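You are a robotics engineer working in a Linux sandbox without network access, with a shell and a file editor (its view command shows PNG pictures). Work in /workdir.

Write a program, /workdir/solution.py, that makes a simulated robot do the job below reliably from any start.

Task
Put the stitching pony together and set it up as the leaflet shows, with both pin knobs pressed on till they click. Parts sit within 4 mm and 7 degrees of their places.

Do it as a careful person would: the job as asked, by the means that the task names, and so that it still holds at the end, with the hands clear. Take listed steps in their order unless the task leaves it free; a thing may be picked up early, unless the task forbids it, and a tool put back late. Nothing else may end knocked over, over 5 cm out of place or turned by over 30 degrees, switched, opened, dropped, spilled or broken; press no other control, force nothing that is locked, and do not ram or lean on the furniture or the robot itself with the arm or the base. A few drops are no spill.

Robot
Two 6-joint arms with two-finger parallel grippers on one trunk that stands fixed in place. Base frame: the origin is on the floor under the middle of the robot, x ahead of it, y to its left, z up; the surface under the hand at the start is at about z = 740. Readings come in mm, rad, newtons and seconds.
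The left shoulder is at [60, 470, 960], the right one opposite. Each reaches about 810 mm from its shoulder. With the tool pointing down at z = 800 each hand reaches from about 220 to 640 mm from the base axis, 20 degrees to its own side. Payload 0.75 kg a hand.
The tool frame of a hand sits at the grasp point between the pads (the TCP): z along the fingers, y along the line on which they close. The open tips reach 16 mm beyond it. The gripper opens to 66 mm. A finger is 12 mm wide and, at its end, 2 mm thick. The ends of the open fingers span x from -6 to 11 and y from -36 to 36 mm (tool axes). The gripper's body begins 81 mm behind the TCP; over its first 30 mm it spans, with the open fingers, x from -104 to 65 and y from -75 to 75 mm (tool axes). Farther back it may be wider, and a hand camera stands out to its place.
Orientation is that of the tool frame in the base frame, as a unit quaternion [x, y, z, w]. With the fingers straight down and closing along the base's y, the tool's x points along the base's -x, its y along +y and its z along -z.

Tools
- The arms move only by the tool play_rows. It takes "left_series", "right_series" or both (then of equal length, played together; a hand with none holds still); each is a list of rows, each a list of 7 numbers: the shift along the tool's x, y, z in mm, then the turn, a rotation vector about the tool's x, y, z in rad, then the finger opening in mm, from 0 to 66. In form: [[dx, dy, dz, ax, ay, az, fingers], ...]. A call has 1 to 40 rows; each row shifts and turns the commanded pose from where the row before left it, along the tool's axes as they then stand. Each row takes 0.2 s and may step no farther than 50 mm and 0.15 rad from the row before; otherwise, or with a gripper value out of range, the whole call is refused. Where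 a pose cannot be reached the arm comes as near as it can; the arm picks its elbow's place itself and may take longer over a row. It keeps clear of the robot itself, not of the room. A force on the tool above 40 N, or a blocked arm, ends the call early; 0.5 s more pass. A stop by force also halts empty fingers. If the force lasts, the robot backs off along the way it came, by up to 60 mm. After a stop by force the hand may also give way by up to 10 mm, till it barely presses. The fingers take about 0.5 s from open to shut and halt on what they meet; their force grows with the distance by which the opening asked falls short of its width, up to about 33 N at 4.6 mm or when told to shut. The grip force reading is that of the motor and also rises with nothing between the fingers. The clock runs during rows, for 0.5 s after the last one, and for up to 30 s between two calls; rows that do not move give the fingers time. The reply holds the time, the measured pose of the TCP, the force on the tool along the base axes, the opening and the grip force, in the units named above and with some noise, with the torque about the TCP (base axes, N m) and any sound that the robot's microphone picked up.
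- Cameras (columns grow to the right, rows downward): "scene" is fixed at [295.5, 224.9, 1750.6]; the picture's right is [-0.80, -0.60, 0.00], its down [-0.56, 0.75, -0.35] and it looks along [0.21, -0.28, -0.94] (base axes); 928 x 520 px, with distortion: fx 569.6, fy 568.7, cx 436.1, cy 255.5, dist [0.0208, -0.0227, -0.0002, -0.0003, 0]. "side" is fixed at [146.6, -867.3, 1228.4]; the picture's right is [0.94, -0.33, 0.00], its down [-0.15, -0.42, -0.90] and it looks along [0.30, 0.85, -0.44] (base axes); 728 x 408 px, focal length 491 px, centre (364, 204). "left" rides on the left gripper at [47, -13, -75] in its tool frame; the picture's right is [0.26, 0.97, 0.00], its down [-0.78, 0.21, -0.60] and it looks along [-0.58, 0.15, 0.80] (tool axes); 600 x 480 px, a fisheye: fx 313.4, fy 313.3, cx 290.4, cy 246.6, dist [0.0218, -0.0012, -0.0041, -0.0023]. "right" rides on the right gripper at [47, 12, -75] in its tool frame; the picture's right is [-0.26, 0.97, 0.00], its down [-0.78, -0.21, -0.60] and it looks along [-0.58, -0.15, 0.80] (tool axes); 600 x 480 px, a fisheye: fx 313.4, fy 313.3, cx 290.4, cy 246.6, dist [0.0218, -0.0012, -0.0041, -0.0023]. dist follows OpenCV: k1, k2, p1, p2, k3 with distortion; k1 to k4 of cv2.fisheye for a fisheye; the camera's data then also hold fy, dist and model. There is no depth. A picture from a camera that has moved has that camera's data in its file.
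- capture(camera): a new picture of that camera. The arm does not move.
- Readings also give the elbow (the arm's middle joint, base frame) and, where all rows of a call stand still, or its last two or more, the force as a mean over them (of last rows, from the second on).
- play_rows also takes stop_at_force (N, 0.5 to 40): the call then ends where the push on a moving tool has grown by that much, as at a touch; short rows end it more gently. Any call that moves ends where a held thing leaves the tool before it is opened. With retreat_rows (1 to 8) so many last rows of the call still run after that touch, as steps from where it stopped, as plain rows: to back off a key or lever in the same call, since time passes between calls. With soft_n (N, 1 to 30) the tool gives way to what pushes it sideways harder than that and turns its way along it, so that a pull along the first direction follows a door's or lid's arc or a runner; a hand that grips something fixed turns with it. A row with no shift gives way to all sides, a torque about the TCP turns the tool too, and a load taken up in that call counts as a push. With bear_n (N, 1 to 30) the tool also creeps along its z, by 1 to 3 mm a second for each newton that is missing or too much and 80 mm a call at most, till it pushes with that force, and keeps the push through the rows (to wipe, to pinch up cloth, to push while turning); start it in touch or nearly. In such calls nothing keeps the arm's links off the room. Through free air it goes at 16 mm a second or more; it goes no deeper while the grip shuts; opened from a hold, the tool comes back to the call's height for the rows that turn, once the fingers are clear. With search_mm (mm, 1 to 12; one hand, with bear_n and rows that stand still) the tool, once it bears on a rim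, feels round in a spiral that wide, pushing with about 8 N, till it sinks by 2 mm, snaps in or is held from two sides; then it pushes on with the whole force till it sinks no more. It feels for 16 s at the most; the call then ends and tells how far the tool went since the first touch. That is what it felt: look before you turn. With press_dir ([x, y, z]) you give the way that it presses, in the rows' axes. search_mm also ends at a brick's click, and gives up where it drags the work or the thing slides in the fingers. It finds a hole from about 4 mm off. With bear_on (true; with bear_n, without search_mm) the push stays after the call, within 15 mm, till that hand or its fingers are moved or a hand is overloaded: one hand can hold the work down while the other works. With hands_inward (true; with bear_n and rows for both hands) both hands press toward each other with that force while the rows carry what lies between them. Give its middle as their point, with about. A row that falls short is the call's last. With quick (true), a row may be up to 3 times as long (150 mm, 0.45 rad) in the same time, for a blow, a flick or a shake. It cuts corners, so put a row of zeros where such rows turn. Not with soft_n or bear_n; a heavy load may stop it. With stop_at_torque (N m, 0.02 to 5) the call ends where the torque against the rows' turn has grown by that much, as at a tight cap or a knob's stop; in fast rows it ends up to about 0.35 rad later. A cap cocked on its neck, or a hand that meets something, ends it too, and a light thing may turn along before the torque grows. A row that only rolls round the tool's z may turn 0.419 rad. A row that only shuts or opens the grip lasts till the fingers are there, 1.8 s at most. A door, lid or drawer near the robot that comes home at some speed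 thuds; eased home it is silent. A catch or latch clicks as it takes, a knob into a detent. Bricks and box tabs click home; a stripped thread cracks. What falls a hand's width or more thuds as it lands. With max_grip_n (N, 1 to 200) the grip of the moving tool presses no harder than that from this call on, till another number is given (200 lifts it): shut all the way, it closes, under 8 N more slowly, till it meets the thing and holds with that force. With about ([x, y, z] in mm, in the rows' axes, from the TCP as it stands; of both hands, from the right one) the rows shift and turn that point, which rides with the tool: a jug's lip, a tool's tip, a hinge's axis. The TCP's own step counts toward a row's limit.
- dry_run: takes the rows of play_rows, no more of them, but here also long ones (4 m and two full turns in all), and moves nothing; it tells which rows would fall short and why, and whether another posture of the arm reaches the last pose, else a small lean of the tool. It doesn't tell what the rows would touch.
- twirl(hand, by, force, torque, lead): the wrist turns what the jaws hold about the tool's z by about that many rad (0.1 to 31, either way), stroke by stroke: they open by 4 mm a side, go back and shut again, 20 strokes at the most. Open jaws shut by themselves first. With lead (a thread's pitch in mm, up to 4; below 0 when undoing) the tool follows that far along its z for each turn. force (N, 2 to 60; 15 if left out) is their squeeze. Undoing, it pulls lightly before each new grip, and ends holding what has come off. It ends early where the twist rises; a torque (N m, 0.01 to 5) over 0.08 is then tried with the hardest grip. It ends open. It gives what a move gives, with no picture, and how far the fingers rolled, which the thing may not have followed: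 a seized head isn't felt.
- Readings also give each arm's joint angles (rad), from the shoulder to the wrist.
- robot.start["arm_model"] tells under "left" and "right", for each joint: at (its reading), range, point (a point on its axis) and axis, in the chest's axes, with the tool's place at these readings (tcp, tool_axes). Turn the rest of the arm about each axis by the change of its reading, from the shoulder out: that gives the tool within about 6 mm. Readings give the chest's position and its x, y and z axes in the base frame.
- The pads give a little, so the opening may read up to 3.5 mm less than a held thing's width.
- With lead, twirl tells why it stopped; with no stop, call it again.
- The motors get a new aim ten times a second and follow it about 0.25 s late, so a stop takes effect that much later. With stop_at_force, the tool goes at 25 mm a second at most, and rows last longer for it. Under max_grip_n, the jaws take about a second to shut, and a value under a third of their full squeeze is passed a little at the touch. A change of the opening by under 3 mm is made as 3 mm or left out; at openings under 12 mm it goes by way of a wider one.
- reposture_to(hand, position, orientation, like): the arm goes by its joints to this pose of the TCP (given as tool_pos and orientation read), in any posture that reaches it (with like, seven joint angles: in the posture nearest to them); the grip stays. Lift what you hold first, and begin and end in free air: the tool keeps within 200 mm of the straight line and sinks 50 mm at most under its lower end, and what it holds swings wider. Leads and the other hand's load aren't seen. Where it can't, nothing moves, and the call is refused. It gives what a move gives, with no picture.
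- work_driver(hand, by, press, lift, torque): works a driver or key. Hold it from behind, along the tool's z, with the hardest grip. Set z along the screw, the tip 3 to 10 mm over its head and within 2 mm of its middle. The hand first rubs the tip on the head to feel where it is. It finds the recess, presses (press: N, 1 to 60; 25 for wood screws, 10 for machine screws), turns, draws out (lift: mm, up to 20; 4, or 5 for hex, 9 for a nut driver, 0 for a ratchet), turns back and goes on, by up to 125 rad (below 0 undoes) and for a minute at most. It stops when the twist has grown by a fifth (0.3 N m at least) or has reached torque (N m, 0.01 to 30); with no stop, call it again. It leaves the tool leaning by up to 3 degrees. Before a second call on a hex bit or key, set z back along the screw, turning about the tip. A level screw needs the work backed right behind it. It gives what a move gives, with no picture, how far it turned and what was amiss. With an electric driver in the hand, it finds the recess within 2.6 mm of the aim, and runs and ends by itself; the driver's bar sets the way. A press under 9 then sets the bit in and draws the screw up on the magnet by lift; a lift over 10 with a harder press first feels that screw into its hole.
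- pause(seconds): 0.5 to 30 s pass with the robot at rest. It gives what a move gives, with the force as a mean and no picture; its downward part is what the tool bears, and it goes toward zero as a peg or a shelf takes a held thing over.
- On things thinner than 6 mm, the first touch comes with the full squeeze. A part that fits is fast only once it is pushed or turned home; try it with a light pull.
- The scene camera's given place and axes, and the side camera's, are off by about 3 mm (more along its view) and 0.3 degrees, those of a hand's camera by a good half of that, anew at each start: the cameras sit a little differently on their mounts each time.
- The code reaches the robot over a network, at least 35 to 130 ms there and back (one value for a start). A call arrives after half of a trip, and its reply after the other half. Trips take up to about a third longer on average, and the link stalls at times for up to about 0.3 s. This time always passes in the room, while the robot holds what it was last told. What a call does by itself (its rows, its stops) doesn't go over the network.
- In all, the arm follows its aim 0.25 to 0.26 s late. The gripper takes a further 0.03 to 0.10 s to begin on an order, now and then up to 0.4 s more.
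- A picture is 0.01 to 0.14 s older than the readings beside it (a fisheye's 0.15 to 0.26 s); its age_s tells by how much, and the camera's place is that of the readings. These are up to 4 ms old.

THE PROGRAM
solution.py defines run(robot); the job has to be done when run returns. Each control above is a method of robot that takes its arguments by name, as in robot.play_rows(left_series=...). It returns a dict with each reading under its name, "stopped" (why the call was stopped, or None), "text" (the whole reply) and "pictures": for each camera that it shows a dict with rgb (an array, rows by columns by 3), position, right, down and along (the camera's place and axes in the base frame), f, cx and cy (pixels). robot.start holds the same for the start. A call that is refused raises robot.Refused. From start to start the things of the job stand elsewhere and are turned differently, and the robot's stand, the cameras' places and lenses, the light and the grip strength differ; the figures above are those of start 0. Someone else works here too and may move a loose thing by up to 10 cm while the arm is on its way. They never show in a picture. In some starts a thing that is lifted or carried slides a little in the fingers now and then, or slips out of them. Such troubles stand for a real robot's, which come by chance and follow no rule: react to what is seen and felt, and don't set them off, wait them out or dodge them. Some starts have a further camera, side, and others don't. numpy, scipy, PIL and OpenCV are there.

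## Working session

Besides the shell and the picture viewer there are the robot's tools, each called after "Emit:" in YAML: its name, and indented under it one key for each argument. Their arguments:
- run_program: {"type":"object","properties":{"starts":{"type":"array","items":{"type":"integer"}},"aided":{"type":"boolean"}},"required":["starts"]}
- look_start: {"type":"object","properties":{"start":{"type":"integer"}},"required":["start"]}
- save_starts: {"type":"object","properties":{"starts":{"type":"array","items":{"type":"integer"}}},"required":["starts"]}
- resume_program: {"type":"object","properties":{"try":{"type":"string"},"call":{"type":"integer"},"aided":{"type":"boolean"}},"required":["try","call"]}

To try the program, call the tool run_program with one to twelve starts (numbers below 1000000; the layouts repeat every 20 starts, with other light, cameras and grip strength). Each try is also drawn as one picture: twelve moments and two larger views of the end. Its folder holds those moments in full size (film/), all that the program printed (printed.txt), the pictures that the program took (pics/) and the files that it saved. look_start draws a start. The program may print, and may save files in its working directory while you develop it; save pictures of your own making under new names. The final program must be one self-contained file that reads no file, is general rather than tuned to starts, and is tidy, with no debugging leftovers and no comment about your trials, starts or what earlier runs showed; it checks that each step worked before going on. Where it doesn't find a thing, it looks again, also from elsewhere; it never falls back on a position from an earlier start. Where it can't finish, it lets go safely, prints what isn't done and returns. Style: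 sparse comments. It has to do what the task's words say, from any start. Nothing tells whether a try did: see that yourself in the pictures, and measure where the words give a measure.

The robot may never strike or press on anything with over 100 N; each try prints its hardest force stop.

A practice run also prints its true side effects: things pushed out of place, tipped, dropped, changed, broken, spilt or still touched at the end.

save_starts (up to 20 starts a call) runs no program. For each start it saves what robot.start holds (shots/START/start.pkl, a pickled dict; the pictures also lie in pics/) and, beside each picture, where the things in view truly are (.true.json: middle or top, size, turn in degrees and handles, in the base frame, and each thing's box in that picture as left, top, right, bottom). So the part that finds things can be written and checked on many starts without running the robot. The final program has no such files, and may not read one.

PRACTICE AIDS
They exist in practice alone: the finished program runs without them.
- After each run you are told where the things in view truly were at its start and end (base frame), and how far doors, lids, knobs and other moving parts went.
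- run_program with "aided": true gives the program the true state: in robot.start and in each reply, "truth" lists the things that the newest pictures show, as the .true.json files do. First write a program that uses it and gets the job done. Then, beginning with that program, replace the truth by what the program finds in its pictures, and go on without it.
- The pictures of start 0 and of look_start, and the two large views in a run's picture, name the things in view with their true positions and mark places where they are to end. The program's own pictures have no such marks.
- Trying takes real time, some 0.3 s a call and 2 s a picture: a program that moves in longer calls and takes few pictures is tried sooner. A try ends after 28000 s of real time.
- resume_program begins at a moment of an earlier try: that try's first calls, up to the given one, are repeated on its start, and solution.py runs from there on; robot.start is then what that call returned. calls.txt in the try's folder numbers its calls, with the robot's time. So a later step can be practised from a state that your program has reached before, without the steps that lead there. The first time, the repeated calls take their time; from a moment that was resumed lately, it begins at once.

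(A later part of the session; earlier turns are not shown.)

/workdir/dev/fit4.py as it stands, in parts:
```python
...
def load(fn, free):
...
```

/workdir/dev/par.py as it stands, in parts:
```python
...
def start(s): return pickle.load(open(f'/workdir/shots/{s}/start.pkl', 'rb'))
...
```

```bash
cd /workdir; cat src/c_view.py; cat dev/kin.py; cat dev/P.py dev/build.py
```

```text
# ---------------------------------------------------------------- pictures

GAMMA = 2.
BINS = np.array([44, 44, 30])
FEATURE_LO = np.array([-.55, -1.5, -2.3])
FEATURE_HI = np.array([1.35, .95, .75])


def colour_features(rgb, grey):
    c = np.log(np.asarray(rgb, np.float32) / grey.astype(np.float32) + np.float32(.08)) - np.float32(np.log(1.08))
    return np.stack([c[..., 0] - c[..., 1], c[..., 2] - c[..., 1], c[..., 1]], -1)


def colour_table():
    """The chance of each material for every bin of the colour features."""
    axes = [FEATURE_LO[i] + (np.arange(BINS[i]) + .5) * (FEATURE_HI[i] - FEATURE_LO[i]) / BINS[i] for i in range(3)]
    grid = np.stack(np.meshgrid(*axes, indexing='ij'), -1).reshape(-1, 3)
    density = np.zeros((BENCH + 1, len(grid)))
    for mat, blobs in COLOURS.items():
        for mean, spread, slope in blobs:
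            d = grid - mean
            d[:, :2] -= d[:, 2:] * slope
            density[mat] += (1 + ((d / spread) ** 2).sum(1) / 10) ** -6.5 / np.prod(spread) / len(blobs)
    return (density / (density.sum(0) + .15)).astype(np.float32)


COLOUR_TABLE = colour_table()


class View:
    """One picture with its lens and, for each pixel, the chance of each material."""

    def __init__(self, name, picture, grey=None):
        self.name, self.lens, self.nominal = name, Lens(picture), camera_pose(picture)
        self.rgb = np.ascontiguousarray(picture['rgb'])
        self.image = cv2.GaussianBlur(self.rgb.astype(np.float32), (0, 0), .6)
        self.grey = self._bench_grey(grey)
        bins = (colour_features(self.image, self.grey) - FEATURE_LO) * (BINS / (FEATURE_HI - FEATURE_LO))
        bins = np.clip(bins.astype(np.int32), 0, BINS - 1)
        self.bins = ((bins[..., 0] * BINS[1] + bins[..., 1]) * BINS[2] + bins[..., 2]).astype(np.uint16)

    def _bench_grey(self, known):
        spots = np.stack(np.meshgrid(np.arange(270, 700, 9.), np.arange(-450, 240, 9.), [TABLE]), -1).reshape(-1, 3)
        uv = self.lens.project(apply(inv(self.nominal), spots))
        uv = uv[self.lens.sees(uv)].astype(int)
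        uv = uv[np.unique(uv // 6, axis=0, return_index=True)[1]]
        for c in (self.image[uv[:, 1], uv[:, 0]], self.image[::8, ::8].reshape(-1, 3)):
            c = c[(c.max(1) < 1.45 * c.min(1)) & (c.min(1) > 35)]
            if len(c) > 60:
                c = c[c[:, 1] > .62 * np.percentile(c[:, 1], 85)]
                tint = c / c[:, 1:2]
                return np.median(c[norm(tint - np.median(tint, 0)) <= np.median(norm(tint - np.median(tint, 0)))], 0)
            if known is not None:
                return known
        return np.full(3, 140.)

    def chance(self, mat, uv=None):
        if uv is None:
            return COLOUR_TABLE[mat][self.bins]
        u = np.clip(np.rint(uv[..., 0]).astype(int), 0, self.lens.size[0] - 1)
        v = np.clip(np.rint(uv[..., 1]).astype(int), 0, self.lens.size[1] - 1)
        return COLOUR_TABLE[mat, self.bins[v, u]]

    def find_edges(self, uv, normal, mat, spread):
        """Offset (px) along each normal to the likeliest edge, and its strength; mat is what lies behind it or -1."""
        reach = min(2.5 * spread.max() + 4, 40)
        step = .5 if reach < 12 else 1.
        s = np.arange(-np.ceil(reach), np.ceil(reach) + .1, step)
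        line = (uv[:, None] + s[:, None] * normal[:, None]).astype(np.float32)
        side = (normal[:, None, ::-1] * [1, -1]).astype(np.float32)
        profile = sum(cv2.remap(self.image, line + k * side, None, cv2.INTER_LINEAR, borderMode=cv2.BORDER_REPLICATE)
                      for k in np.float32([-1, 0, 1])) / 3
        n = int(1 / step)
        rise = np.zeros(profile.shape[:2], np.float32)
        rise[:, n:-n] = norm(profile[:, 2 * n:] - profile[:, :-2 * n])
        strength = rise / (.25 * self.grey.mean() + .75 * cv2.blur(profile.mean(2), (4 * n + 1, 1)))
        peak = np.zeros(rise.shape, bool)
        peak[:, 1:-1] = (rise[:, 1:-1] >= rise[:, :-2]) & (rise[:, 1:-1] > rise[:, 2:])
        m = 3 * n
        filled = cv2.blur(self.chance(np.maximum(mat, 0)[:, None], line), (m | 1, 1))
        drop = np.zeros_like(filled)
        k = m // 2 + n
        drop[:, k:-k] = filled[:, :-2 * k] - filled[:, 2 * k:]
        floor = np.clip(.5 / spread ** 2, .02, .25)[:, None]
        fits = np.where(mat[:, None] < 0, 1, floor + (1 - floor) * np.clip(drop, 0, 1))
        score = peak * np.sqrt(np.minimum(strength, 1.)) * fits * np.exp(-.5 * (s / spread[:, None]) ** 2)
        best, rows = np.clip(score.argmax(1), 1, len(s) - 2), np.arange(len(uv))
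        near = np.clip(best[:, None] + np.arange(-2 * n, 2 * n + 1), 0, len(s) - 1)
        light = np.diff(profile[rows[:, None], near] ** GAMMA, axis=1)
        change = np.maximum((light * light[:, 2 * n - 1:2 * n + 1].sum(1)[:, None]).sum(2), 0) ** 2 + 1e-9
        offset = s[best] + step * (change @ (np.arange(-2 * n, 2 * n) + .5)) / change.sum(1)
        found = peak[rows, best] & (np.abs(offset) < 2.5 * spread + 1)
        return offset, strength[rows, best] * found, drop[rows, best] * found


class Outline:
    """The edge points of one body that a camera can see."""

    def __init__(self, view, camera, bodies, k, spacing=3., blockers=()):
        shape, T = bodies[k]
        to_camera = inv(camera) @ T
        eye = inv(to_camera)[:3, 3]
        sight = shape.points - eye
        rng = norm(sight)
        sight /= rng[:, None]
        f1, f2 = (shape.n1 * sight).sum(1), (shape.n2 * sight).sum(1)
        across = np.cross(shape.tangent, sight)
        keep = np.where(shape.smooth, (f1 * f2 < 0) & ~shape.hollow,
                        (shape.outward * sight).sum(1) < (shape.sharpness + .1) * norm(across))
        keep &= shape.rank * spacing < shape.gap * norm(across) * view.lens.f[0] / rng
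        i = np.flatnonzero(keep)
        P = apply(to_camera, shape.points[i])
        i = i[view.lens.sees(view.lens.project(P), 5) & (P[:, 2] > 10)]
        self.body, self.total = k, len(i)
        self.index, self.mat, self.crease = i, np.zeros(0, int), np.zeros(0)
        self.points = self.tangent = np.zeros((0, 3))
        if not len(i):
            return
        across = unit(across[i] * np.where((across[i] * shape.outward[i]).sum(1) < 0, -1, 1)[:, None])
        pixel = (rng[i] / view.lens.f[0])[:, None]
        spots = np.vstack([shape.points[i] + a * pixel * across for a in (0, -1.2, 2)])
        depth, who, mat = (a.reshape(3, -1) for a in cast(bodies, camera[:3, 3], unit(spots - eye) @ T[:3, :3].T))
        seen = (depth[0] > rng[i] - .8) & ~((who[1:] != k) & (depth[1:] < rng[i] - 3)).any(0) & (who[1] == k)
        self.total = int((seen | (who[1] != k) & (who[1] >= 0)).sum())
        if len(blockers):
            seen &= (cast(blockers, camera[:3, 3], sight[i] @ T[:3, :3].T)[0] > rng[i])
        behind = np.where((mat[1] != mat[2]) & (mat[1] != STEEL), mat[1], -1)
        sharp = (who[2] != k) | (np.abs(np.minimum(depth[2], 1e4) - depth[1]) > 8 * pixel[:, 0]) | (mat[1] != mat[2])
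        self.index, self.mat = i[seen], behind[seen]
        self.crease = np.where(sharp, 90, shape.crease[i])[seen]
        self.points = shape.points[self.index]
        self.tangent = np.cross(sight[i], across)[seen]

    def project(self, lens, to_camera):
        """Pixels, outward normals, and how each pixel moves along its normal with the point in the camera frame."""
        P = apply(to_camera, self.points)
        uv = lens.project(P)
        J = np.stack([(lens.project(P + .05 * e) - uv) / .05 for e in np.eye(3)], -1)
        along = unit((J @ (self.tangent @ to_camera[:3, :3].T)[:, :, None])[..., 0])
        normal = along[:, ::-1] * [1, -1]
        return uv, normal, (normal[:, None] @ J)[:, 0], P
import numpy as np
from scipy.spatial.transform import Rotation as Rot
DOWN = np.diag([-1., 1., -1.])
def RX(d): return Rot.from_euler('x', d, degrees=True).as_matrix()
def RY(d): return Rot.from_euler('y', d, degrees=True).as_matrix()
def RZ(d): return Rot.from_euler('z', d, degrees=True).as_matrix()
SH = {'left': np.array([60., 470, 960]), 'right': np.array([60., -470, 960])}
def tilted(h, p, tilt, roll=0):
    d = np.array(p, float) - SH[h]
    return RZ(np.degrees(np.arctan2(d[1], d[0]))) @ RY(-tilt) @ DOWN @ RZ(roll)
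class Mover:
    def __init__(s, robot):
        s.robot = robot
        s.cmd = {h: (np.array(robot.start[h + '_tool_pos']), Rot.from_quat(robot.start[h + '_orientation']).as_matrix()) for h in ('left', 'right')}
    def rows(s, h, p, R, g, v=35):
        p0, R0 = s.cmd[h]
        p = np.array(p, float)
        rv = Rot.from_matrix(R0.T @ R).as_rotvec()
        n = int(max(1, np.ceil(np.linalg.norm(p - p0) / v), np.ceil(np.linalg.norm(rv) / 0.12)))
        rows = []
        Rc = R0
        for i in range(n):
            rows.append([float(x) for x in [*(Rc.T @ (p - p0) / n), *(rv / n), g]])
            Rc = Rc @ Rot.from_rotvec(rv / n).as_matrix()
        return rows
    def go(s, h, p, R, g=66, v=35, **kw):
        rows = s.rows(h, p, R, g, v)
        p = np.array(p, float)
        r = s.robot.play_rows(**{h + '_series': rows}, **kw)
        s.cmd[h] = (p, R)
        Rm = Rot.from_quat(r[h + '_orientation']).as_matrix()
        print(h, p.round(), 'err', (np.array(r[h + '_tool_pos']) - p).round(1), Rot.from_matrix(Rm @ R.T).as_rotvec(degrees=True).round(1), 'F', r[h + '_contact_force'], r['stopped'], 'q', r[h + '_joint angles'])
        return r
def rz(a): c, s = np.cos(a), np.sin(a); return np.array([[c, -s, 0], [s, c, 0], [0, 0, 1.]])
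def ry(a): c, s = np.cos(a), np.sin(a); return np.array([[c, 0, s], [0, 1., 0], [-s, 0, c]])
LU = np.hypot(59.55, 300); AU = np.arctan2(59.55, 300); LF = 300.; LT = 199.7
def canon(h, q):
    s = -1 if h == 'left' else 1
    return np.array([s*q[0], q[1], q[3], s*q[4], q[5], s*q[6]])
def fk(h, a):
    R1 = rz(a[0]); E = SH[h] + R1 @ ry(a[1]) @ [59.55, 0, 300]
    R3 = R1 @ ry(a[1] + a[2]); W = E + R3[:, 2]*LF
    R = R3 @ rz(a[3]) @ ry(a[4]) @ rz(a[5])
    return W + R[:, 2]*LT, R, E
def ik(h, p, R, flip=False):
    W = p - R[:, 2]*LT - SH[h]
    a0 = np.arctan2(W[1], W[0]); r = np.hypot(W[0], W[1]); d = np.hypot(r, W[2])
    b = np.arccos(np.clip((d*d - LU*LU - LF*LF)/(2*LU*LF), -1, 1))
    a1 = np.arctan2(r, W[2]) - np.arctan2(LF*np.sin(b), LU + LF*np.cos(b)) - AU
    a2 = b + AU
    M = (rz(a0) @ ry(a1 + a2)).T @ R
    s = -1 if flip else 1
    return np.array([a0, a1, a2, np.arctan2(s*M[1, 2], s*M[0, 2]), s*np.arccos(np.clip(M[2, 2], -1, 1)), np.arctan2(s*M[2, 1], -s*M[2, 0])])
def jac(h, a):
    R1 = rz(a[0]); S = SH[h]; E = S + R1 @ ry(a[1]) @ [59.55, 0, 300]
    R3 = R1 @ ry(a[1] + a[2]); W = E + R3[:, 2]*LF
    R4 = R3 @ rz(a[3]); R = R4 @ ry(a[4]) @ rz(a[5]); P = W + R[:, 2]*LT
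    ax = np.array([[0, 0, 1.], R1[:, 1], R1[:, 1], R3[:, 2], R4[:, 1], R[:, 2]])
    return np.vstack([np.cross(ax, P - np.array([S, S, E, W, W, W])).T, ax.T])
LO = np.array([-3.05, -1.81, 0.22, -3.0, -1.8, -3.0]); HI = np.array([3.05, 1.2, 3.1, 3.0, 2.15, 3.0])
CAMP = {'left': np.array([47., -13, -75]), 'right': np.array([47., 12, -75])}
class JM:
    def __init__(s, robot):
        s.robot = robot; s.cmd = {}; s.a = {}; s.log = []; s.g = {'left': 66, 'right': 66}; s.last = robot.start
        for h in ('left', 'right'):
            s.a[h] = canon(h, robot.start['arm_model'][h]['at']); s.cmd[h] = fk(h, s.a[h])[:2]
    def goq(s, h, a, g=None, still=1, **kw):
        if g is not None: s.g[h] = g
        a0 = s.a[h]
        for n in range(1, 200):
            P = [s.cmd[h]] + [fk(h, a0 + (a - a0)*(i + 1)/n)[:2] for i in range(n)]
            rows = [[*(R0.T @ (p1 - p0)), *Rot.from_matrix(R0.T @ R1).as_rotvec(), s.g[h]] for (p0, R0), (p1, R1) in zip(P, P[1:])]
            A = np.array(rows)
            if np.linalg.norm(A[:, :3], axis=1).max() < 45 and np.linalg.norm(A[:, 3:6], axis=1).max() < .145 and np.abs(a - a0).max()/n < .2: break
        rows = [[float(x) for x in r] for r in rows] + [[0, 0, 0, 0, 0, 0, s.g[h]]]*still
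        for i in range(0, len(rows), 40):
            r = s.robot.play_rows(**{h + '_series': rows[i:i + 40]}, **kw)
        s.a[h] = a.copy(); s.cmd[h] = P[-1]; s.last = r
        e = canon(h, r[h + '_joint angles']) - a
        if np.abs(e).max() > .08 or r['stopped']: print('!!', h, e.round(2), r['stopped'])
        return r
    def go(s, h, p, R, **kw): return s.goq(h, ik(h, np.array(p, float), R), **kw)
    def cap(s, c, tag=None):
        r = s.robot.capture(camera=c)
        s.log.append(dict(cam=c, tag=tag, pic=r['pictures'][c], read={k: v for k, v in s.last.items() if k != 'pictures'}, cmd={h: a.copy() for h, a in s.a.items()}))
def reach(h, p, R):
    a = ik(h, np.array(p, float), R)
    return a if np.linalg.norm(fk(h, a)[0] - p) < .5 and (a > LO).all() and (a < HI).all() and a[4] > .25 else None
import glob as _g
for _f in sorted(_g.glob('/workdir/src/[a-z]_*.py')): exec(compile(open(_f).read(), _f, 'exec'))
np.set_printoptions(suppress=True, precision=2, linewidth=200)
import glob,sys
def source(): return '\n\n'.join(open(f).read().rstrip('\n')+'\n' for f in sorted(glob.glob('/workdir/src/[a-z]_*.py')))
if __name__=='__main__': open('/workdir/solution.py','w').write(source())
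```

```bash
cd /workdir; cat dev/par.py dev/ba.py dev/fit1.py dev/armfit.py dev/fit4.py
```

```text
from P import *
WALNUT, BEECH, RED, BLACK, STEEL, CREAM, BLUE, GOLD, ORANGE, YELLOW, GREEN, BENCH = range(12)
PAR = dict(
 base=dict(f=1.5, L=320, W=110, H=24, px=94, py=68, top=42, jx=24.5, jw=18, jl=47, jz=12, sw=16, sl=32, sz=24, hx=-130, hy=30, hr=8, hz=8, nx=133, ny=27, nr=10, nz=6, wx=125, wy=-25, wl=36, ww=24, wz=17),
 spacer=dict(X=31, Y=44, H=82, th=16, tx=14, ty=30, hz=50, hy=21, hh=15),
 jaw=dict(t=16, Y=44, z1=105, z1i=105, z2=140, z2i=140, H=168, xo=9, xi=20, hz=58, hy=21, hh=15),
 cover=dict(X=18, Y=51, H=23),
 bar=dict(L=175, hl=60, hw=34, H=14, sw=19, sh=13, s0=18, s1=38, sy=9, cl=8, cw=13, ch=8, r=10),
 washer=dict(X=12, Y=40, H=34, hy=21, hh=15, hz=17),
 wedge=dict(X=17, Y=20, H=56, bz=32, by=8, b0=-7.5, b1=8, t0=-1, t1=8),
 pin=dict(R=7, fh=16, r=4.5, H=77, c=1.3),
 reel=dict(R=19, f=3, r=17.5, H=49, hr=5.5),
 knob=dict(R=10.5, H=18, z1=13, r1=9.5, z2=16.5, r2=6, r3=2, r0=9.7),
 needle=dict(R=9, H=62, c=2.5, cr=2.),
 wax=dict(X=34, Y=22, H=24),
 rack=dict(L=225, W=64, H=25, s=70, s0=0, sl=47, sw=18, s2=-75, tl=32, tw=16, z=7),
 tray=dict(L=185, W=50, H=23, p0=-68, p1=-22, pr=8, n=23, nr=10, w=70, wl=15, ww=10, z=7),
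)
def pieces(k, d):
    d = type('D', (), d)
    def c(m, w): return (m - w/2, m + w/2)
    if k == 'base': return [box(d.L, d.W, (d.f, d.H), WALNUT), box(d.px, d.py, (d.H, d.top), WALNUT), box(c(d.jx, d.jw), d.jl, (d.jz, d.top)), box(c(-d.jx, d.jw), d.jl, (d.jz, d.top)), box(d.sw, d.sl, (d.sz, d.top)),
        cylinder(d.hr, d.hz, d.H, at=(d.hx, d.hy)), cylinder(d.hr, d.hz, d.H, at=(d.hx, -d.hy)), cylinder(d.nr, d.nz, d.H, at=(d.nx, d.ny)), box(c(d.wx, d.wl), c(d.wy, d.ww), (d.wz, d.H))]
    if k == 'spacer': return [box(d.X, d.Y, (d.th, d.H), WALNUT), box(d.tx, d.ty, (0, d.th), WALNUT), box(d.X, d.hy, c(d.hz, d.hh))]
    if k == 'jaw':
        def pr(pts): return Piece([(x, y, z) for x, z in pts for y in span(d.Y)], BEECH)
        return [pr([(-d.t/2, 0), (d.t/2, 0), (d.t/2, d.z1i), (-d.t/2, d.z1)]), pr([(d.t/2, d.z1i), (-d.t/2, d.z1), (d.xo, d.z2), (d.xi, d.z2i)]), pr([(d.xo, d.z2), (d.xi, d.z2i), (d.xo, d.H), (d.xi, d.H)]), box(d.t, d.hy, c(d.hz, d.hh))]
    if k == 'cover': return [box(d.X, d.Y, (0, d.H), RED)]
    if k == 'bar':
        x0 = -d.L/2; x1 = d.L/2
        out = [(x1 - d.hl, d.hw/2)] + [(x1 - d.r + d.r*np.sin(a), d.hw/2 - d.r + d.r*np.cos(a)) for a in np.linspace(0, np.pi/2, 6)]
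        return [Piece([(x, s*y, z) for x, y in out for s in (1, -1) for z in span(d.H)], BEECH), stack([(x0, d.cw, d.ch), (x0 + d.cl, d.sw, d.sh), (x1 - d.hl, d.sw, d.sh)], BEECH, 0), box((x0 + d.s0, x0 + d.s1), d.sy, d.sh)]
    if k == 'washer': return [box(d.X, d.Y, (0, d.H), BLACK), box(d.X, d.hy, c(d.hz, d.hh))]
    if k == 'wedge': return [box(d.X, d.Y, (d.bz, d.H), WALNUT), stack([(0, (d.t0, d.t1), d.by), (d.bz, (d.b0, d.b1), d.by)], WALNUT)]
    if k == 'pin': return [cylinder(d.R, 0, d.fh, STEEL), lathe([(d.fh, d.r), (d.H - d.c, d.r), (d.H, d.r - d.c)], STEEL)]
    if k in ('reel', 'blue', 'gold'): return [cylinder(d.R, 0, d.f, CREAM), cylinder(d.r, d.f, d.H - d.f, GOLD if k == 'gold' else BLUE), cylinder(d.R, d.H - d.f, d.H, CREAM), cylinder(d.hr, 0, d.H)]
    if k == 'knob': return [lathe([(0, d.R), (d.z1, d.R), (d.z2, d.r2), (d.H, d.r3)], BLACK)]
    if k == 'needle': return [lathe([(0, d.R), (d.H - d.c, d.R), (d.H, d.R - d.cr)], ORANGE)]
    if k == 'wax': return [box(d.X, d.Y, (0, d.H), YELLOW)]
    if k == 'rack': return [box(d.L, d.W, (0, d.H), GREEN), box(c(d.s, d.sl), d.sw, (d.z, d.H)), box(c(d.s0, d.sl), d.sw, (d.z, d.H)), box(c(d.s2, d.tl), d.tw, (d.z, d.H))]
    if k == 'tray': return [box(d.L, d.W, (0, d.H), GREEN), cylinder(d.pr, d.z, d.H, at=(d.p0, 0)), cylinder(d.pr, d.z, d.H, at=(d.p1, 0)), cylinder(d.nr, d.z, d.H, at=(d.n, 0)), box(c(d.w, d.wl), d.ww, (d.z, d.H))]
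def shapes(PAR=PAR):
    S = {k: Shape(*pieces(k, d)) for k, d in PAR.items()}
    S['blue'] = S['reel']; S['gold'] = Shape(*pieces('gold', PAR['reel']))
    return S
KIND = {'stitching pony base': 'base', 'spacer block': 'spacer', 'pony jaw': 'jaw', 'leather jaw cover': 'cover', 'draw bar': 'bar', 'leather washer': 'washer', 'wedge': 'wedge', 'reel pin': 'pin', 'thread reel': 'reel', 'needle case': 'needle', 'beeswax block': 'wax', 'pin knob': 'knob'}
import json, pickle
def truth(s): return json.load(open(f'/workdir/shots/{s % 20}/pics/000_scene.true.json'))['things']
def start(s): return pickle.load(open(f'/workdir/shots/{s}/start.pkl', 'rb'))
def upright(t, S):
    R = rz(t['yaw']*DEG); return pose(np.array(t['centre']) - R @ S[KIND[t['name']]].middle, R)
def overlay(pic, C, bodies, scale=3, crop=None, img=None):
    lens = Lens(pic); im = cv2.resize((pic['rgb'] if img is None else img)[:, :, ::-1], None, fx=scale, fy=scale, interpolation=cv2.INTER_CUBIC)
    for sh, T in bodies:
        Pw = apply(T, sh.points); o = C[:3, 3]; d = unit(Pw - o)
        keep = ~sh.smooth | (((sh.n1 @ T[:3, :3].T)*d).sum(1)*((sh.n2 @ T[:3, :3].T)*d).sum(1) < 0)
        Pw = Pw[keep]; d = d[keep]
        vis = cast(bodies, o, d)[0] > norm(Pw - o) - 1.
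        Pc = apply(inv(C), Pw[vis]); Pc = Pc[Pc[:, 2] > 5]
        for u, v in (lens.project(Pc) + .5)*scale - .5:
            cv2.circle(im, (int(u*16), int(v*16)), 12, (255, 255, 0), -1, cv2.LINE_AA, 4)
    if crop: im = im[crop[1]*scale:crop[3]*scale, crop[0]*scale:crop[2]*scale]
    return im
from par import *
import copy, time
class BA:
    """poses: name -> [T, T0, sigma6]; obs: (view, camname, [(kind, posename|None, offset)], blockers)"""
    def __init__(s, PAR, pieces, free, alias={}):
        s.PAR = PAR; s.P0 = copy.deepcopy(PAR); s.pieces = pieces; s.free = free; s.poses = {}; s.obs = []; s.alias = alias; s.psig = 3.; s.build()
    def par(s, k): return s.PAR[s.alias.get(k, k)]
    def build(s, deriv=True):
        s.S = {}; s.D = {}
        for k in list(s.PAR) + list(s.alias):
            pc = s.pieces(k, s.par(k)); sh = s.S[k] = Shape(*pc); s.D[k] = []
            o = sh.origin; off = np.cumsum([0] + [len(p.verts) for p in pc])
            I = np.array([off[int(a)] + pc[int(a)].edges[int(e)][0] for a, e, t in o]); J = np.array([off[int(a)] + pc[int(a)].edges[int(e)][1] for a, e, t in o])
            V0 = np.vstack([p.verts for p in pc])
            for kk, n in s.free:
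                if kk == s.alias.get(k, k):
                    dV = (np.vstack([p.verts for p in s.pieces(k, dict(s.par(k), **{n: s.par(k)[n] + .01}))]) - V0)/.01
                    s.D[k].append((s.free.index((kk, n)), dV[I]*(1 - o[:, 2:]) + dV[J]*o[:, 2:]))
    def add(s, name, T, sig, T0=None): s.poses[name] = [T.copy(), (T if T0 is None else T0).copy(), np.array(sig, float)]
    def bodies(s, ob): return [(s.S[k], (s.poses[n][0] if n else np.eye(4)) @ O) for k, n, O in ob[2]]
    def step(s, spread, shape=True, spacing=4., only=None, minstr=.08, fixed=()):
        names = list(s.poses); ix = {n: len(s.free) + 6*i for i, n in enumerate(names)}; N = len(s.free) + 6*len(names)
        H = np.zeros((N, N)); g = np.zeros(N); s.stat = {}; s.dbg = {}
        for q, ob in enumerate(s.obs):
            if only is not None and q not in only: continue
            v = ob[0]; C = s.poses[ob[1]][0]; B = s.bodies(ob); blk = [(sh, C @ O) for sh, O in ob[3]]; s.dbg[q] = []
            for b, (k, n, O) in enumerate(ob[2]):
                if k in getattr(s, 'mute', ()): continue
                o = Outline(v, C, B, b, spacing, blk)
                if len(o.index) < 4: continue
                X = inv(C) @ B[b][1]; uv, nrm, G, P = o.project(v.lens, X)
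                off, st, drop = v.find_edges(uv, nrm, o.mat, np.full(len(uv), float(spread)))
                ok = (st > minstr) & (o.crease >= 40)
                if hasattr(s, 'filt'): ok &= s.filt(k, o)
                w = ok*np.minimum(st/.3, 1)**2/(1 + (off/(.6*spread))**2)**2/1.**2
                s.dbg[q].append((uv, nrm, off, w)); s.stat[q, b] = (len(uv), ok.sum(), (np.abs(off[ok]) < 1).sum())
                cols = list(range(ix[ob[1]], ix[ob[1]] + 6)); Js = [-G, -np.cross(P, G)]
                Gb = G @ X[:3, :3]
                if n:
                    Go = Gb @ O[:3, :3].T; cols += list(range(ix[n], ix[n] + 6)); Js += [Go, np.cross(apply(O, o.points), Go)]
                if shape:
                    for j, dP in s.D[k]: cols.append(j); Js.append((dP[o.index]*Gb).sum(1)[:, None])
                Jm = np.hstack(Js); H[np.ix_(cols, cols)] += Jm.T @ (Jm*w[:, None]); g[cols] += Jm.T @ (w*off)
        for j, (k, n) in enumerate(s.free): H[j, j] += 1/s.psig**2; g[j] += shape*(s.P0[k][n] - s.PAR[k][n])/s.psig**2
        for n in names:
            T, T0, sig = s.poses[n]; i = slice(ix[n], ix[n] + 6); W = np.diag(1/sig**2) if sig.ndim == 1 else np.linalg.inv(sig)
            H[i, i] += W; g[i] -= W @ between(T0, T)
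            if n in fixed: H[i, i] += 1e12*np.eye(6)
        d = np.linalg.solve(H, g); s.H = H; s.ix = ix
        for n in names:
            if only is None or any(n == s.obs[q][1] or any(n == b[1] for b in s.obs[q][2]) for q in only): s.poses[n][0] = nudge(s.poses[n][0], d[ix[n]:ix[n] + 6])
        if shape:
            for j, (k, n) in enumerate(s.free): s.PAR[k][n] += np.clip(d[j], -2, 2)
            s.build()
        return np.sum(list(s.stat.values()), 0)
    def draw(s, q, scale=2, gamma=1., crop=None):
        v = s.obs[q][0]; im = cv2.resize((255*(v.rgb[:, :, ::-1]/255.)**gamma).astype(np.uint8), None, fx=scale, fy=scale, interpolation=cv2.INTER_CUBIC)
        for uv, nrm, off, w in s.dbg[q]:
            for p, n, o, ww in zip(uv, nrm, off, w):
                a = ((p + .5)*scale - .5)*16; b = ((p + n*o + .5)*scale - .5)*16
                if ww > .02: cv2.line(im, tuple(a.astype(int)), tuple(b.astype(int)), (0, 0, 255), 1, cv2.LINE_AA, 4)
                cv2.circle(im, tuple(a.astype(int)), 14, (255, 255, 0) if ww > .02 else (255, 0, 255), -1, cv2.LINE_AA, 4)
        return im if crop is None else im[crop[1]*scale:crop[3]*scale, crop[0]*scale:crop[2]*scale]
    def show(s, keys=None):
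        sd = np.sqrt(np.diag(np.linalg.inv(s.H)))
        for k in keys or s.PAR: print(k, ' '.join(f'{n}={v:.2f}' + (f'({sd[s.free.index((k, n))]:.1f})' if (k, n) in s.free and sd[s.free.index((k, n))] > .3 else '') for n, v in s.PAR[k].items()))
def mount(h):
    s = 1 if h == 'left' else -1; r = unit([s*.256, .9667, 0]); a = unit([-.577, s*.1527, .8024]); d = unit(np.cross(a, r))
    return pose((47.15, -s*12.45, -75.4), np.c_[np.cross(d, a), d, a])
def toolT(read, h): return pose(read[h + '_tool_pos'], Rotation.from_quat(read[h + '_orientation']).as_matrix())
from ba import *
def finger(s, m=0.):
    A = stack([(16.1 + m, (-1.3 - m, 9 + m), (s*(.05 - m), s*(.55 + m))), (-46, (-23 - m, 20.9 + m), (s*(5.9 - m), s*(29.6 + m)))], BLACK)
    B = Piece([(18.4 + (9.3 + m)*np.cos(a), s*y, -50.3 + (9.3 + m)*np.sin(a)) for a in np.arange(10)*np.pi/5 for y in (6 - m, 27 + m)], BLACK)
    return Shape(A, B, box((-28 - m, 22 + m), (s*(5 - m), s*(27 + m)), (-85, -44), BLACK))
FING = [finger(1, 1.5), finger(-1, 1.5)]
def blockers(h, w): return [(FING[0], inv(mount(h)) @ pose((0, w/2, 0))), (FING[1], inv(mount(h)) @ pose((0, -w/2, 0)))]
def evidence(v, blur=0, blk=()):
    E = np.stack([2*v.chance(m) - 1 for m in range(12)]); E[STEEL] = 0
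    W, H = v.lens.size; g = np.stack(np.meshgrid(np.arange(0, W, 4), np.arange(0, H, 4)), -1).reshape(-1, 2)
    ok = v.lens.sees(g, 4)
    if len(blk): ok &= cast(blk, np.zeros(3), v.lens.rays(g))[1] < 0
    ok = cv2.resize(ok.reshape(-1, len(np.arange(0, W, 4))).astype(np.uint8), (W, H), interpolation=cv2.INTER_NEAREST)
    E *= ok
    if blur: E = np.stack([cv2.GaussianBlur(e, (0, 0), blur) for e in E])
    return E
def cover(v, E, X, P, Nn, mat, w):
    X = X.astype(np.float32); Pc = P.astype(np.float32) @ X[:, :3, :3].transpose(0, 2, 1) + X[:, None, :3, 3]; nc = Nn.astype(np.float32) @ X[:, :3, :3].transpose(0, 2, 1)
    f = np.maximum(-(Pc*nc).sum(-1)/norm(Pc), 0); uv = np.clip(np.rint(v.lens.project(Pc)).astype(int), 0, v.lens.size - 1)
    return (E[mat, uv[..., 1], uv[..., 0]]*f) @ w
def jitter(T, sig, rng, c=np.zeros(3)):
    d = rng.normal(size=(len(T), 6))*sig; R = Rotation.from_rotvec(d[:, 3:]).as_matrix(); out = T.copy(); m = T[:, :3, :3] @ c + T[:, :3, 3]
    out[:, :3, :3] = R @ T[:, :3, :3]; out[:, :3, 3] = m + d[:, :3] - out[:, :3, :3] @ c
    return out
def search(score, T, sig, rng, c=np.zeros(3), K=24, n=30, it=14):
    s = score(T); o = np.argsort(-s)[:K]; T, s = T[o], s[o]
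    for i in range(it):
        U = jitter(np.repeat(T, n, 0), sig*.83**i*rng.uniform(.2, 1, (len(T)*n, 1)), rng, c); u = score(U).reshape(len(T), n); b = u.argmax(1); u = u.max(1)
        better = u > s; T[better] = U.reshape(len(T), n, 4, 4)[np.arange(len(T)), b][better]; s = np.maximum(s, u)
    o = np.argsort(-s); return T[o], s[o]
if __name__ == '__main__':
    S = shapes(); rng = np.random.default_rng(0); out = {}
    for st in (0, 2, 12):
        L = pickle.load(open(f'/workdir/runs/008_start{st}/log.pkl', 'rb')); V = [View(l['cam'], l['pic']) for l in L[:2]]; Es = [evidence(v, 1) for v in V]
        B = []
        def sc(sh):
            n = 300
            return lambda T: sum(cover(v, E, inv(v.nominal) @ T, sh.face[:n], sh.face_normal[:n], sh.face_mat[:n], np.full(n, sh.area/n)) for v, E in zip(V, Es))
        for t in truth(st):
            k = KIND[t['name']]; T = upright(t, S)
            if k == 'reel':
                k = max(('blue', 'gold'), key=lambda k: sc(S[k])(T[None])[0])
            if t['tilt'] > 2 or k == 'jaw':
                sh = S[k]; R = Rotation.random(60000, random_state=1).as_matrix(); R = R[np.abs(np.degrees(np.arccos(R[:, 2, 2])) - t['tilt']) < 6][:3000]
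                Ts = np.tile(np.eye(4), (len(R), 1, 1)); Ts[:, :3, :3] = R; Ts[:, :3, 3] = t['centre'] - R @ sh.middle
                f = sc(sh); Ts, s = search(lambda T: f(T) - 30*((T[:, :3, :3] @ sh.middle + T[:, :3, 3] - t['centre'])**2).sum(1) - 30*(np.degrees(np.arccos(T[:, 2, 2])) - t['tilt'])**2, Ts, np.array([2]*3 + [.2]*3), rng, sh.middle)
                T = Ts[0]; print(st, k, t['tilt'], t['yaw'], s[:6].round(), T[:3, :3].T.ravel())
            B.append([k, T, t['tilt'] > 2])
        pins = np.array([T[:3, 3] for k, T, _ in B if k == 'pin']); base = B[0][1]
        for k, c in (('tray', pins.mean(0)), ('rack', base[:3, 3] + [0, 230, 0]), ('knob', None)):
            sh = S[k]; N = 6000; f = sc(sh)
            if k == 'knob':
                first = [T for k, T, _ in B if k == 'knob'][0][:3, 3]; Ts = np.array([pose((x, y, 740)) for x in range(280, 700, 6) for y in range(-450, 150, 6)]); others = np.array([T[:2, 3] for kk, T, _ in B if kk in ('knob', 'washer')])
                Ts = Ts[norm(Ts[:, None, :2, 3] - others).min(1) > 30]
            else: Ts = np.array([pose((*(c[:2] + rng.uniform(-100, 100, 2)), 740), rz(rng.uniform(0, 7))) for _ in range(N)])
            Ts, s = search(f, Ts, np.array([8, 8, 0, 0, 0, .2]), rng); T = Ts[0]
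            if k == 'tray' and apply(inv(T), pins.mean(0))[0] > 0: T = T @ pose(R=rz(np.pi))
            print(st, k, T[:3, 3], np.degrees(np.arctan2(T[1, 0], T[0, 0])), s[:4].round()); B.append([k, T, False])
        out[st] = B
        cv2.imwrite(f'../v/m{st}.png', overlay(L[0]['pic'], V[0].nominal, [(S[k], T) for k, T, _ in B], 2, (250, 90, 650, 520)))
    pickle.dump(out, open('init.pkl', 'wb'))
    cv2.imwrite('../v/a.png', np.hstack([cv2.imread(f'../v/m{s}.png') for s in (0, 2, 12)]))
from ba import *
import kin
from scipy.optimize import least_squares
def true_tool(h, a, th, extra):
    d = th[:6].copy(); J = kin.jac(h, a); 
    g = -J[2]/1000.
    gw = -(kin.jac(h, a)[2] - 0)/1000.
    if 'flex' in extra: d[1] += th[12]*g[1]; d[2] += th[13]*g[2]; d[3] += th[14]*g[3]; d[4] += th[15]*g[4]
    if 'gain' in extra: d += th[16:22]*(a - [0, .6, 1.5, 0, .8, 0])
    p, R, _ = kin.fk(h, a + d); T = pose(p, R)
    if 'base' in extra: S = pose(kin.SH[h]); T = S @ pose(th[22:25], rot([th[25], th[26], 0])) @ inv(S) @ T
    if 'link' in extra:
        _, _, E = kin.fk(h, a); W = p - R[:, 2]*kin.LT; T = shifted(T, unit(E - kin.SH[h])*th[27] + unit(W - E)*th[28])
    return T, d
def angles(h, read): 
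    T = toolT(read, h); a = kin.canon(h, read[h + '_joint angles']); return a
def fit(rows, h, extra, verbose=True, scale=1.):
    def res(th, raw=False):
        out = []
        for T, read, W, cmd in rows:
            a = angles(h, read); p, R, _ = kin.fk(h, a); fix = toolT(read, h)[:3, 3] - p
            Tm = shifted(true_tool(h, a, th, extra)[0], fix)
            if 'lash' in extra: Tm = shifted(true_tool(h, a + th[29:35]*np.sign(cmd - a), th, extra)[0], fix)
            e = between(nudge(Tm @ mount(h), th[6:12]), T); out.append(e if raw else W @ e)
        if raw: return np.array(out)
        sig = np.r_[[.05]*6, 1.1, 1.1, 2.2, [.003]*3, [.1]*4, [.03]*6, [3]*3, .01, .01, 2, 2, [.01]*6]
        return np.r_[np.concatenate(out), th/sig]
    th = least_squares(res, np.zeros(35), loss='cauchy', f_scale=2., x_scale=np.r_[[.01]*6, 1, 1, 1, [.01]*13, 1, 1, 1, .01, .01, 1, 1, [.01]*6], max_nfev=25).x
    E = res(th, True)*[1, 1, 1, 57.3, 57.3, 57.3]
    if verbose: print(h, extra, len(rows), 'mad', 1.48*np.median(np.abs(E), 0), '\n    off', th[:6]*57.3, 'mount', th[6:9], th[9:12]*57.3, *(['flex', th[12:16]*57.3] if 'flex' in extra else []), *(['gain', th[16:22]*57.3] if 'gain' in extra else []), *(['base', th[22:25], th[25:27]*57.3] if 'base' in extra else []), *(['link', th[27:29]] if 'link' in extra else []), *(['lash', th[29:35]*57.3] if 'lash' in extra else []))
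    return th, E
if __name__ == '__main__':
    poses, meta, INIT = pickle.load(open('st2.pkl', 'rb'))
    for st in (0, 2, 12):
        for h in HANDS:
            rows = [(poses[f'{s}c{j}'][0], read, np.diag([1/.7]*3 + [1/.004]*3), cmd[h]) for s, j, hh, read, cmd in meta if s == st and hh == h and (h == 'right' or j > 9)]
            for extra in ((), ('flex',)): fit(rows, h, extra)
from fit1 import *
import sys
def load(fn, free):
    d = pickle.load(open(fn, 'rb')); poses, meta, BL = d[:3]
    if len(d) > 3:
        for k in d[3]: PAR[k].update({n: v for n, v in d[3][k].items() if n in PAR[k]})
    ba = BA(PAR, pieces, free, {'blue': 'reel', 'gold': 'reel'}); ba.poses = poses; ba.BL = BL; ba.meta = meta
    for st in BL:
        for j, l in enumerate(pickle.load(open(f'/workdir/runs/008_start{st}/log.pkl', 'rb'))):
            ba.obs.append((View(l['cam'], l['pic']), f'{st}c{j}', BL[st], blockers(l['cam'], 66) if l['cam'] in HANDS else []))
    return ba
def save(ba, fn): pickle.dump((ba.poses, ba.meta, ba.BL, ba.PAR), open(fn, 'wb'))
HID = dict(base='jz sz hz nz', rack='z', tray='z', reel='', pin='R fh r H c')
def frees(): return [(k, n) for k in PAR for n in PAR[k] if n not in HID.get(k, '').split()]
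if __name__ == '__main__':
    PAR['rack'].update(H=30, W=68, L=228); PAR['jaw'].update(hz=61)
    ba = load('st3.pkl', frees()); ba.mute = ('pin',)
    n = [n for k, n, _ in ba.BL[12] if k == 'jaw'][1]; T = ba.poses[n][0] @ pose((6, 0, 0)) @ pose(R=rz(np.pi)) @ pose((-6, 0, 0)); ba.add(n, T, [5]*3 + [.1]*3)
    n = [n for k, n, _ in ba.BL[0] if k == 'rack'][0]; T = ba.poses[n][0]; T = T @ pose((-28*np.sign(T[0, 0]), 0, 0)); T = T if T[0, 0] > 0 else T @ pose(R=rz(np.pi)); ba.add(n, T, [9, 9, .1, .001, .001, .2])
    for st in (2, 12):
        n = [n for k, n, _ in ba.BL[st] if k == 'rack'][0]; T = ba.poses[n][0]; T = T if T[0, 0] > 0 else T @ pose(R=rz(np.pi)); ba.add(n, T, [9, 9, .1, .001, .001, .2])
    for sp, shp in ((8, 0), (6, 1), (5, 1), (4, 1), (3, 1), (3, 1), (2, 1), (2, 1)): t = time.time(); print(sp, ba.step(sp, shp, 5.), round(time.time() - t, 1))
    ba.show(); save(ba, 'st4.pkl')
    cv2.imwrite('../v/a.png', np.vstack([np.hstack([ba.draw(q, 1) for q in qq]) for qq in ((3, 6, 14), (48 + 2, 48 + 5, 48 + 8))]))
```

View /workdir/start0/pics/000_scene.png

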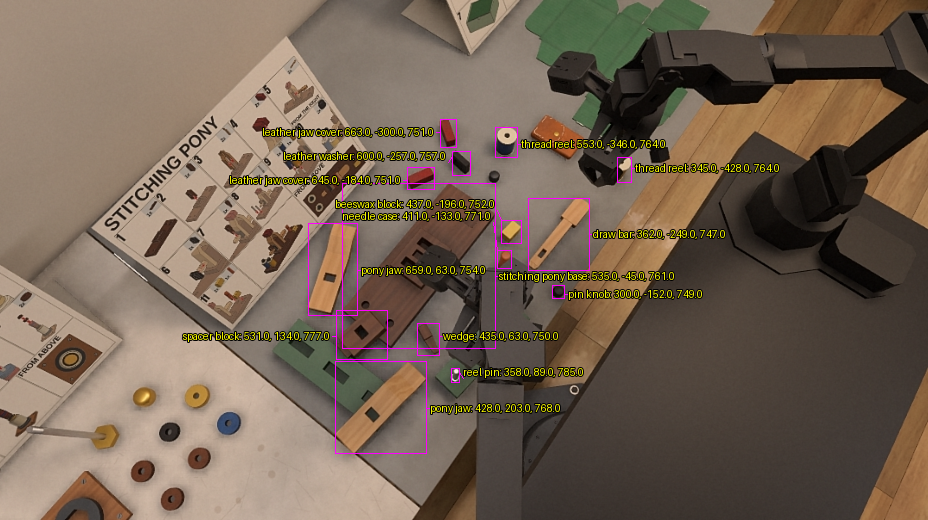

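```bash
cd /workdir; cat shots/0/pics/000_scene.true.json | python3 -c "
import json,sys
d=json.load(sys.stdin)
for t in (d if isinstance(d,list) else d.get('things',d)): print(t)
"; ls runs/008_start0 runs/008_start0/film; cat solution.py
```

```text
{'name': 'stitching pony base', 'centre': [535.0, -45.0, 761.0], 'size': [320.0, 110.0, 42.0], 'yaw': -90.0, 'tilt': 0, 'foot_top_z': [740.0, 782.0], 'box': [342, 183, 495, 348]}
{'name': 'spacer block', 'centre': [531.0, 134.0, 777.0], 'size': [31.0, 44.0, 82.0], 'yaw': -90.0, 'tilt': 82, 'foot_top_z': [755.0, 799.0], 'box': [336, 310, 387, 359]}
{'name': 'pony jaw', 'centre': [659.0, 63.0, 754.0], 'size': [28.0, 44.0, 168.0], 'yaw': 113.0, 'tilt': 90, 'foot_top_z': [740.0, 768.0], 'box': [308, 223, 357, 315]}
{'name': 'leather jaw cover', 'centre': [645.0, -184.0, 751.0], 'size': [18.0, 51.0, 23.0], 'yaw': -26.0, 'tilt': 0, 'foot_top_z': [740.0, 763.0], 'box': [407, 167, 434, 189]}
{'name': 'pony jaw', 'centre': [428.0, 203.0, 768.0], 'size': [28.0, 44.0, 168.0], 'yaw': 91.0, 'tilt': 87, 'foot_top_z': [750.0, 785.0], 'box': [335, 361, 426, 453]}
{'name': 'leather jaw cover', 'centre': [663.0, -300.0, 751.0], 'size': [18.0, 51.0, 23.0], 'yaw': -126.0, 'tilt': 0, 'foot_top_z': [740.0, 763.0], 'box': [440, 119, 456, 147]}
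{'name': 'draw bar', 'centre': [362.0, -249.0, 747.0], 'size': [175.0, 34.0, 14.0], 'yaw': -92.0, 'tilt': 0, 'foot_top_z': [740.0, 754.0], 'box': [528, 198, 589, 270]}
{'name': 'leather washer', 'centre': [600.0, -257.0, 757.0], 'size': [12.0, 40.0, 34.0], 'yaw': -99.0, 'tilt': 0, 'foot_top_z': [740.0, 774.0], 'box': [452, 151, 470, 175]}
{'name': 'wedge', 'centre': [435.0, 63.0, 750.0], 'size': [17.0, 20.0, 56.0], 'yaw': 66.0, 'tilt': 90, 'foot_top_z': [740.0, 760.0], 'box': [417, 323, 439, 355]}
{'name': 'reel pin', 'centre': [358.0, 89.0, 785.0], 'size': [14.0, 14.0, 77.0], 'yaw': -97.0, 'tilt': 0, 'foot_top_z': [747.0, 824.0], 'box': [451, 368, 459, 382]}
{'name': 'thread reel', 'centre': [345.0, -428.0, 764.0], 'size': [38.0, 38.0, 49.0], 'yaw': 180.0, 'tilt': 0, 'foot_top_z': [740.0, 789.0], 'box': [617, 157, 631, 182]}
{'name': 'reel pin', 'centre': [353.0, 44.0, 785.0], 'size': [14.0, 14.0, 77.0], 'yaw': -97.0, 'tilt': 0, 'foot_top_z': [747.0, 824.0]}
{'name': 'thread reel', 'centre': [553.0, -346.0, 764.0], 'size': [38.0, 38.0, 49.0], 'yaw': 63.0, 'tilt': 0, 'foot_top_z': [740.0, 789.0], 'box': [495, 127, 517, 157]}
{'name': 'needle case', 'centre': [411.0, -133.0, 771.0], 'size': [18.0, 18.0, 62.0], 'yaw': 128.0, 'tilt': 0, 'foot_top_z': [740.0, 802.0], 'box': [497, 250, 511, 268]}
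{'name': 'beeswax block', 'centre': [437.0, -196.0, 752.0], 'size': [34.0, 22.0, 24.0], 'yaw': 84.0, 'tilt': 0, 'foot_top_z': [740.0, 764.0], 'box': [501, 220, 521, 243]}
{'name': 'pin knob', 'centre': [300.0, -152.0, 749.0], 'size': [21.0, 21.0, 18.0], 'yaw': -7.0, 'tilt': 0, 'foot_top_z': [740.0, 758.0], 'box': [552, 285, 564, 298]}
runs/008_start0:
calls.txt
film
film.png
log.pkl
pics
printed.txt
solution.py

runs/008_start0/film:
00_0s.png
01_13s.png
02_41s.png
03_61s.png
04_79s.png
05_111s.png
06_131s.png
07_167s.png
08_200s.png
09_235s.png
10_293s.png
11_345s.png
import sys, time, pickle, json, os
sys.path.insert(0, '/workdir/dev')
from kin import *
def run(robot):
    M = JM(robot)
    M.go('left', [450, 600, 930], DOWN @ RZ(0)); M.go('right', [450, -560, 1000], DOWN)
    for g in (66, 52, 38, 24, 12, 0):
        for h in ('left', 'right'):
            M.goq(h, M.a[h], g=g, still=4); M.cap(h, ('open', g))
    p = robot.start['pictures']['side']
    c, al, ri, dn = (np.array(p[k], float) for k in ('position', 'along', 'right', 'down'))
    z = ri / np.linalg.norm(ri); x = dn - z * (dn @ z); x /= np.linalg.norm(x)
    R0 = np.c_[x, np.cross(z, x), z]
    tcp = c + al * 380 + ri * 190 - dn * 50
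    M.go('right', [450, -560, 1100], DOWN, g=50)
    a = ik('right', tcp, R0, True); print(a)
    r = robot.reposture_to(hand='right', position=[float(v) for v in tcp], orientation=[float(v) for v in Rot.from_matrix(R0).as_quat()], like=[float(v) for v in (a[0], a[1], 0, a[2], a[3], a[4], a[5])])
    print(r['text'])
    M.a['right'] = a; M.cmd['right'] = (tcp, R0)
    for roll in (-90, -45, 0, 45, 90, 135, 180):
        b = a.copy(); b[5] += np.radians(roll)
        M.goq('right', b, still=2); M.cap('side', ('roll', roll))
    pickle.dump(M.log, open('log.pkl', 'wb'))
```

```bash
cd /workdir; ls runs/003_start0/pics | head -40; cat /tmp/mont.py /tmp/crop.py; python3 - <<'E'
import pickle
s=pickle.load(open('/workdir/shots/0/start.pkl','rb'))
print({k:v for k,v in s.items() if k not in('pictures','text')})
print({k:{a:b for a,b in v.items() if a!='rgb'} for k,v in s['pictures'].items()})
E
```

```text
000_left.json
000_left.png
000_right.json
000_right.png
000_scene.json
000_scene.png
000_side.json
000_side.png
007_left.json
007_left.png
import pickle,sys,cv2,numpy as np
L=pickle.load(open(sys.argv[1],'rb')); idx=eval(sys.argv[2]); out=sys.argv[3]; cols=int(sys.argv[4]) if len(sys.argv)>4 else 3
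ims=[]
for i in idx:
    im=cv2.resize(L[i]['pic']['rgb'][:,:,::-1],(600,480)).copy(); cv2.putText(im,f"{i} {L[i]['cam']} {L[i]['tag']}",(5,18),0,.6,(0,255,255),2); ims.append(im)
while len(ims)%cols: ims.append(ims[0]*0)
cv2.imwrite(out,np.vstack([np.hstack(ims[i:i+cols]) for i in range(0,len(ims),cols)]))
import sys,cv2
f=sys.argv[1]; x0,y0,x1,y1=map(int,sys.argv[2:6]); s=float(sys.argv[6]); o=sys.argv[7]
im=cv2.imread(f)[y0:y1,x0:x1]
cv2.imwrite(o,cv2.resize(im,None,fx=s,fy=s,interpolation=cv2.INTER_CUBIC))
{'stopped': None, 't': 0.0, 'left_tool_pos': [349.9, 35.5, 957.3], 'left_orientation': [0.003, 1.0, 0.007, -0.004], 'left_contact_force': [-1.0, 0.3, 0.4], 'left_wrist_torque': [0.04, 0.0, -0.02], 'left_gripper_width': 65.9, 'left_grasp_force': 0.0, 'left_joint angles': [0.983, 0.635, 0.0, 0.967, 0.0, 1.557, 0.977], 'left_elbow': [185.2, 282.0, 1166.1], 'right_tool_pos': [346.9, -232.8, 1066.3], 'right_orientation': [-0.002, 1.0, -0.004, -0.005], 'right_contact_force': [0.1, -0.1, -0.3], 'right_wrist_torque': [-0.02, -0.02, 0.0], 'right_gripper_width': 65.9, 'right_grasp_force': 0.0, 'right_joint angles': [0.691, 0.051, 0.0, 1.487, 0.0, 1.616, 0.688], 'right_elbow': [118.0, -422.0, 1257.1], 'chest position': [-0.1, -0.1, 959.7], 'chest axes': [[1.0, 0.0004, 0.0], [-0.0004, 1.0, 0.0], [0.0, 0.0, 1.0]], 'arm_model': {'left': {'at': [0.98297, 0.6353, 0.0, 0.96639, 0.00017, 1.55753, 0.97686], 'range': [[-3.05433, 3.05433], [-1.81514, 1.22173], [0.0, 0.0], [0.03491, 3.10669], [-3.05433, 3.05433], [-1.8326, 2.19911], [-3.05433, 3.05433]], 'point': [[60.0, 470.0, -48.0], [60.0, 470.0, 0.0], [60.0, 470.0, 0.0], [185.3, 282.0, 206.1], [296.2, 115.6, 199.9], [351.6, 32.4, 196.8], [350.6, 34.0, 92.1]], 'axis': [[0.0, 0.0, -1.0], [0.8321, 0.5546, 0.0], [0.0, 0.0, 0.0], [0.8321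, 0.5546, 0.0], [-0.5543, 0.8317, 0.031], [0.8321, 0.5546, -0.0002], [0.01, -0.0147, 0.9998]], 'slides': [False, False, False, False, False, False, False], 'tcp': [349.7, 35.4, -2.9], 'tool_axes': [[-0.9999, 0.0051, 0.0092], [0.0053, 0.9999, 0.0146], [-0.0092, 0.0147, -0.9999]]}, 'right': {'at': [0.6908, 0.05131, 0.0, 1.48737, 0.00017, 1.6167, 0.68749], 'range': [[-3.05433, 3.05433], [-1.81514, 1.22173], [0.0, 0.0], [0.03491, 3.10669], [-3.05433, 3.05433], [-1.8326, 2.19911], [-3.05433, 3.05433]], 'point': [[60.0, -470.0, -48.1], [60.0, -470.0, 0.0], [60.0, -470.0, 0.0], [117.7, -422.3, 296.5], [271.8, -294.9, 302.9], [348.8, -231.2, 306.1], [347.7, -232.2, 201.4]], 'axis': [[0.0, 0.0, 1.0], [-0.6371, 0.7707, 0.0], [0.0, 0.0, 0.0], [-0.6371, 0.7707, 0.0], [0.7704, 0.6368, 0.032], [-0.6371, 0.7707, 0.0001], [-0.0108, -0.0088, -0.9999]], 'slides': [False, False, False, False, False, False, False], 'tcp': [346.7, -233.0, 106.4], 'tool_axes': [[-0.9999, -0.0025, 0.01], [-0.0026, 1.0, -0.0087], [-0.01, -0.0088, -0.9999]]}}}
{'scene': {'position': array([ 295.5,  224.9, 1750.6]), 'right': array([-0.7987, -0.6017,  0.    ]), 'down': array([-0.5643,  0.7492, -0.3468]), 'along': array([ 0.2087, -0.277 , -0.9379]), 'f': 569.6, 'cx': 436.1, 'cy': 255.5, 'fy': 568.7, 'dist': array([ 0.0208, -0.0227, -0.0002, -0.0003,  0.    ]), 'model': 'radial', 'age_s': 0.068}, 'right': {'position': array([ 301.8, -219.6, 1142.3]), 'right': array([ 0.2524,  0.9676, -0.011 ]), 'down': array([ 0.7818, -0.1973,  0.5916]), 'along': array([ 0.5702, -0.1579, -0.8061]), 'f': 313.4, 'cx': 290.4, 'cy': 246.6, 'fy': 313.3, 'dist': array([ 0.0218, -0.0012, -0.0041, -0.0023]), 'model': 'fisheye', 'age_s': 0.178}, 'left': {'position': array([ 303.2,   22.3, 1033.1]), 'right': array([-0.252 ,  0.9676,  0.016 ]),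 'down': array([0.7814, 0.1937, 0.5933]), 'along': array([ 0.571 ,  0.162 , -0.8048]), 'f': 313.4, 'cx': 290.4, 'cy': 246.6, 'fy': 313.3, 'dist': array([ 0.0218, -0.0012, -0.0041, -0.0023]), 'model': 'fisheye', 'age_s': 0.196}, 'side': {'position': array([ 146.6, -867.3, 1228.4]), 'right': array([ 0.9425, -0.3343,  0.    ]), 'down': array([-0.1474, -0.4157, -0.8975]), 'along': array([ 0.3   ,  0.8458, -0.441 ]), 'f': 490.6, 'cx': 364.0, 'cy': 204.0, 'age_s': 0.128}}
```

```bash
cd /workdir; python3 /tmp/crop.py runs/003_start0/pics/007_left.png 0 0 600 480 2.2 v/a.png; python3 /tmp/mont.py runs/008_start2/log.pkl "[0,3,6,9,14,17]" v/b.png 3
```

```text
(no output)
```

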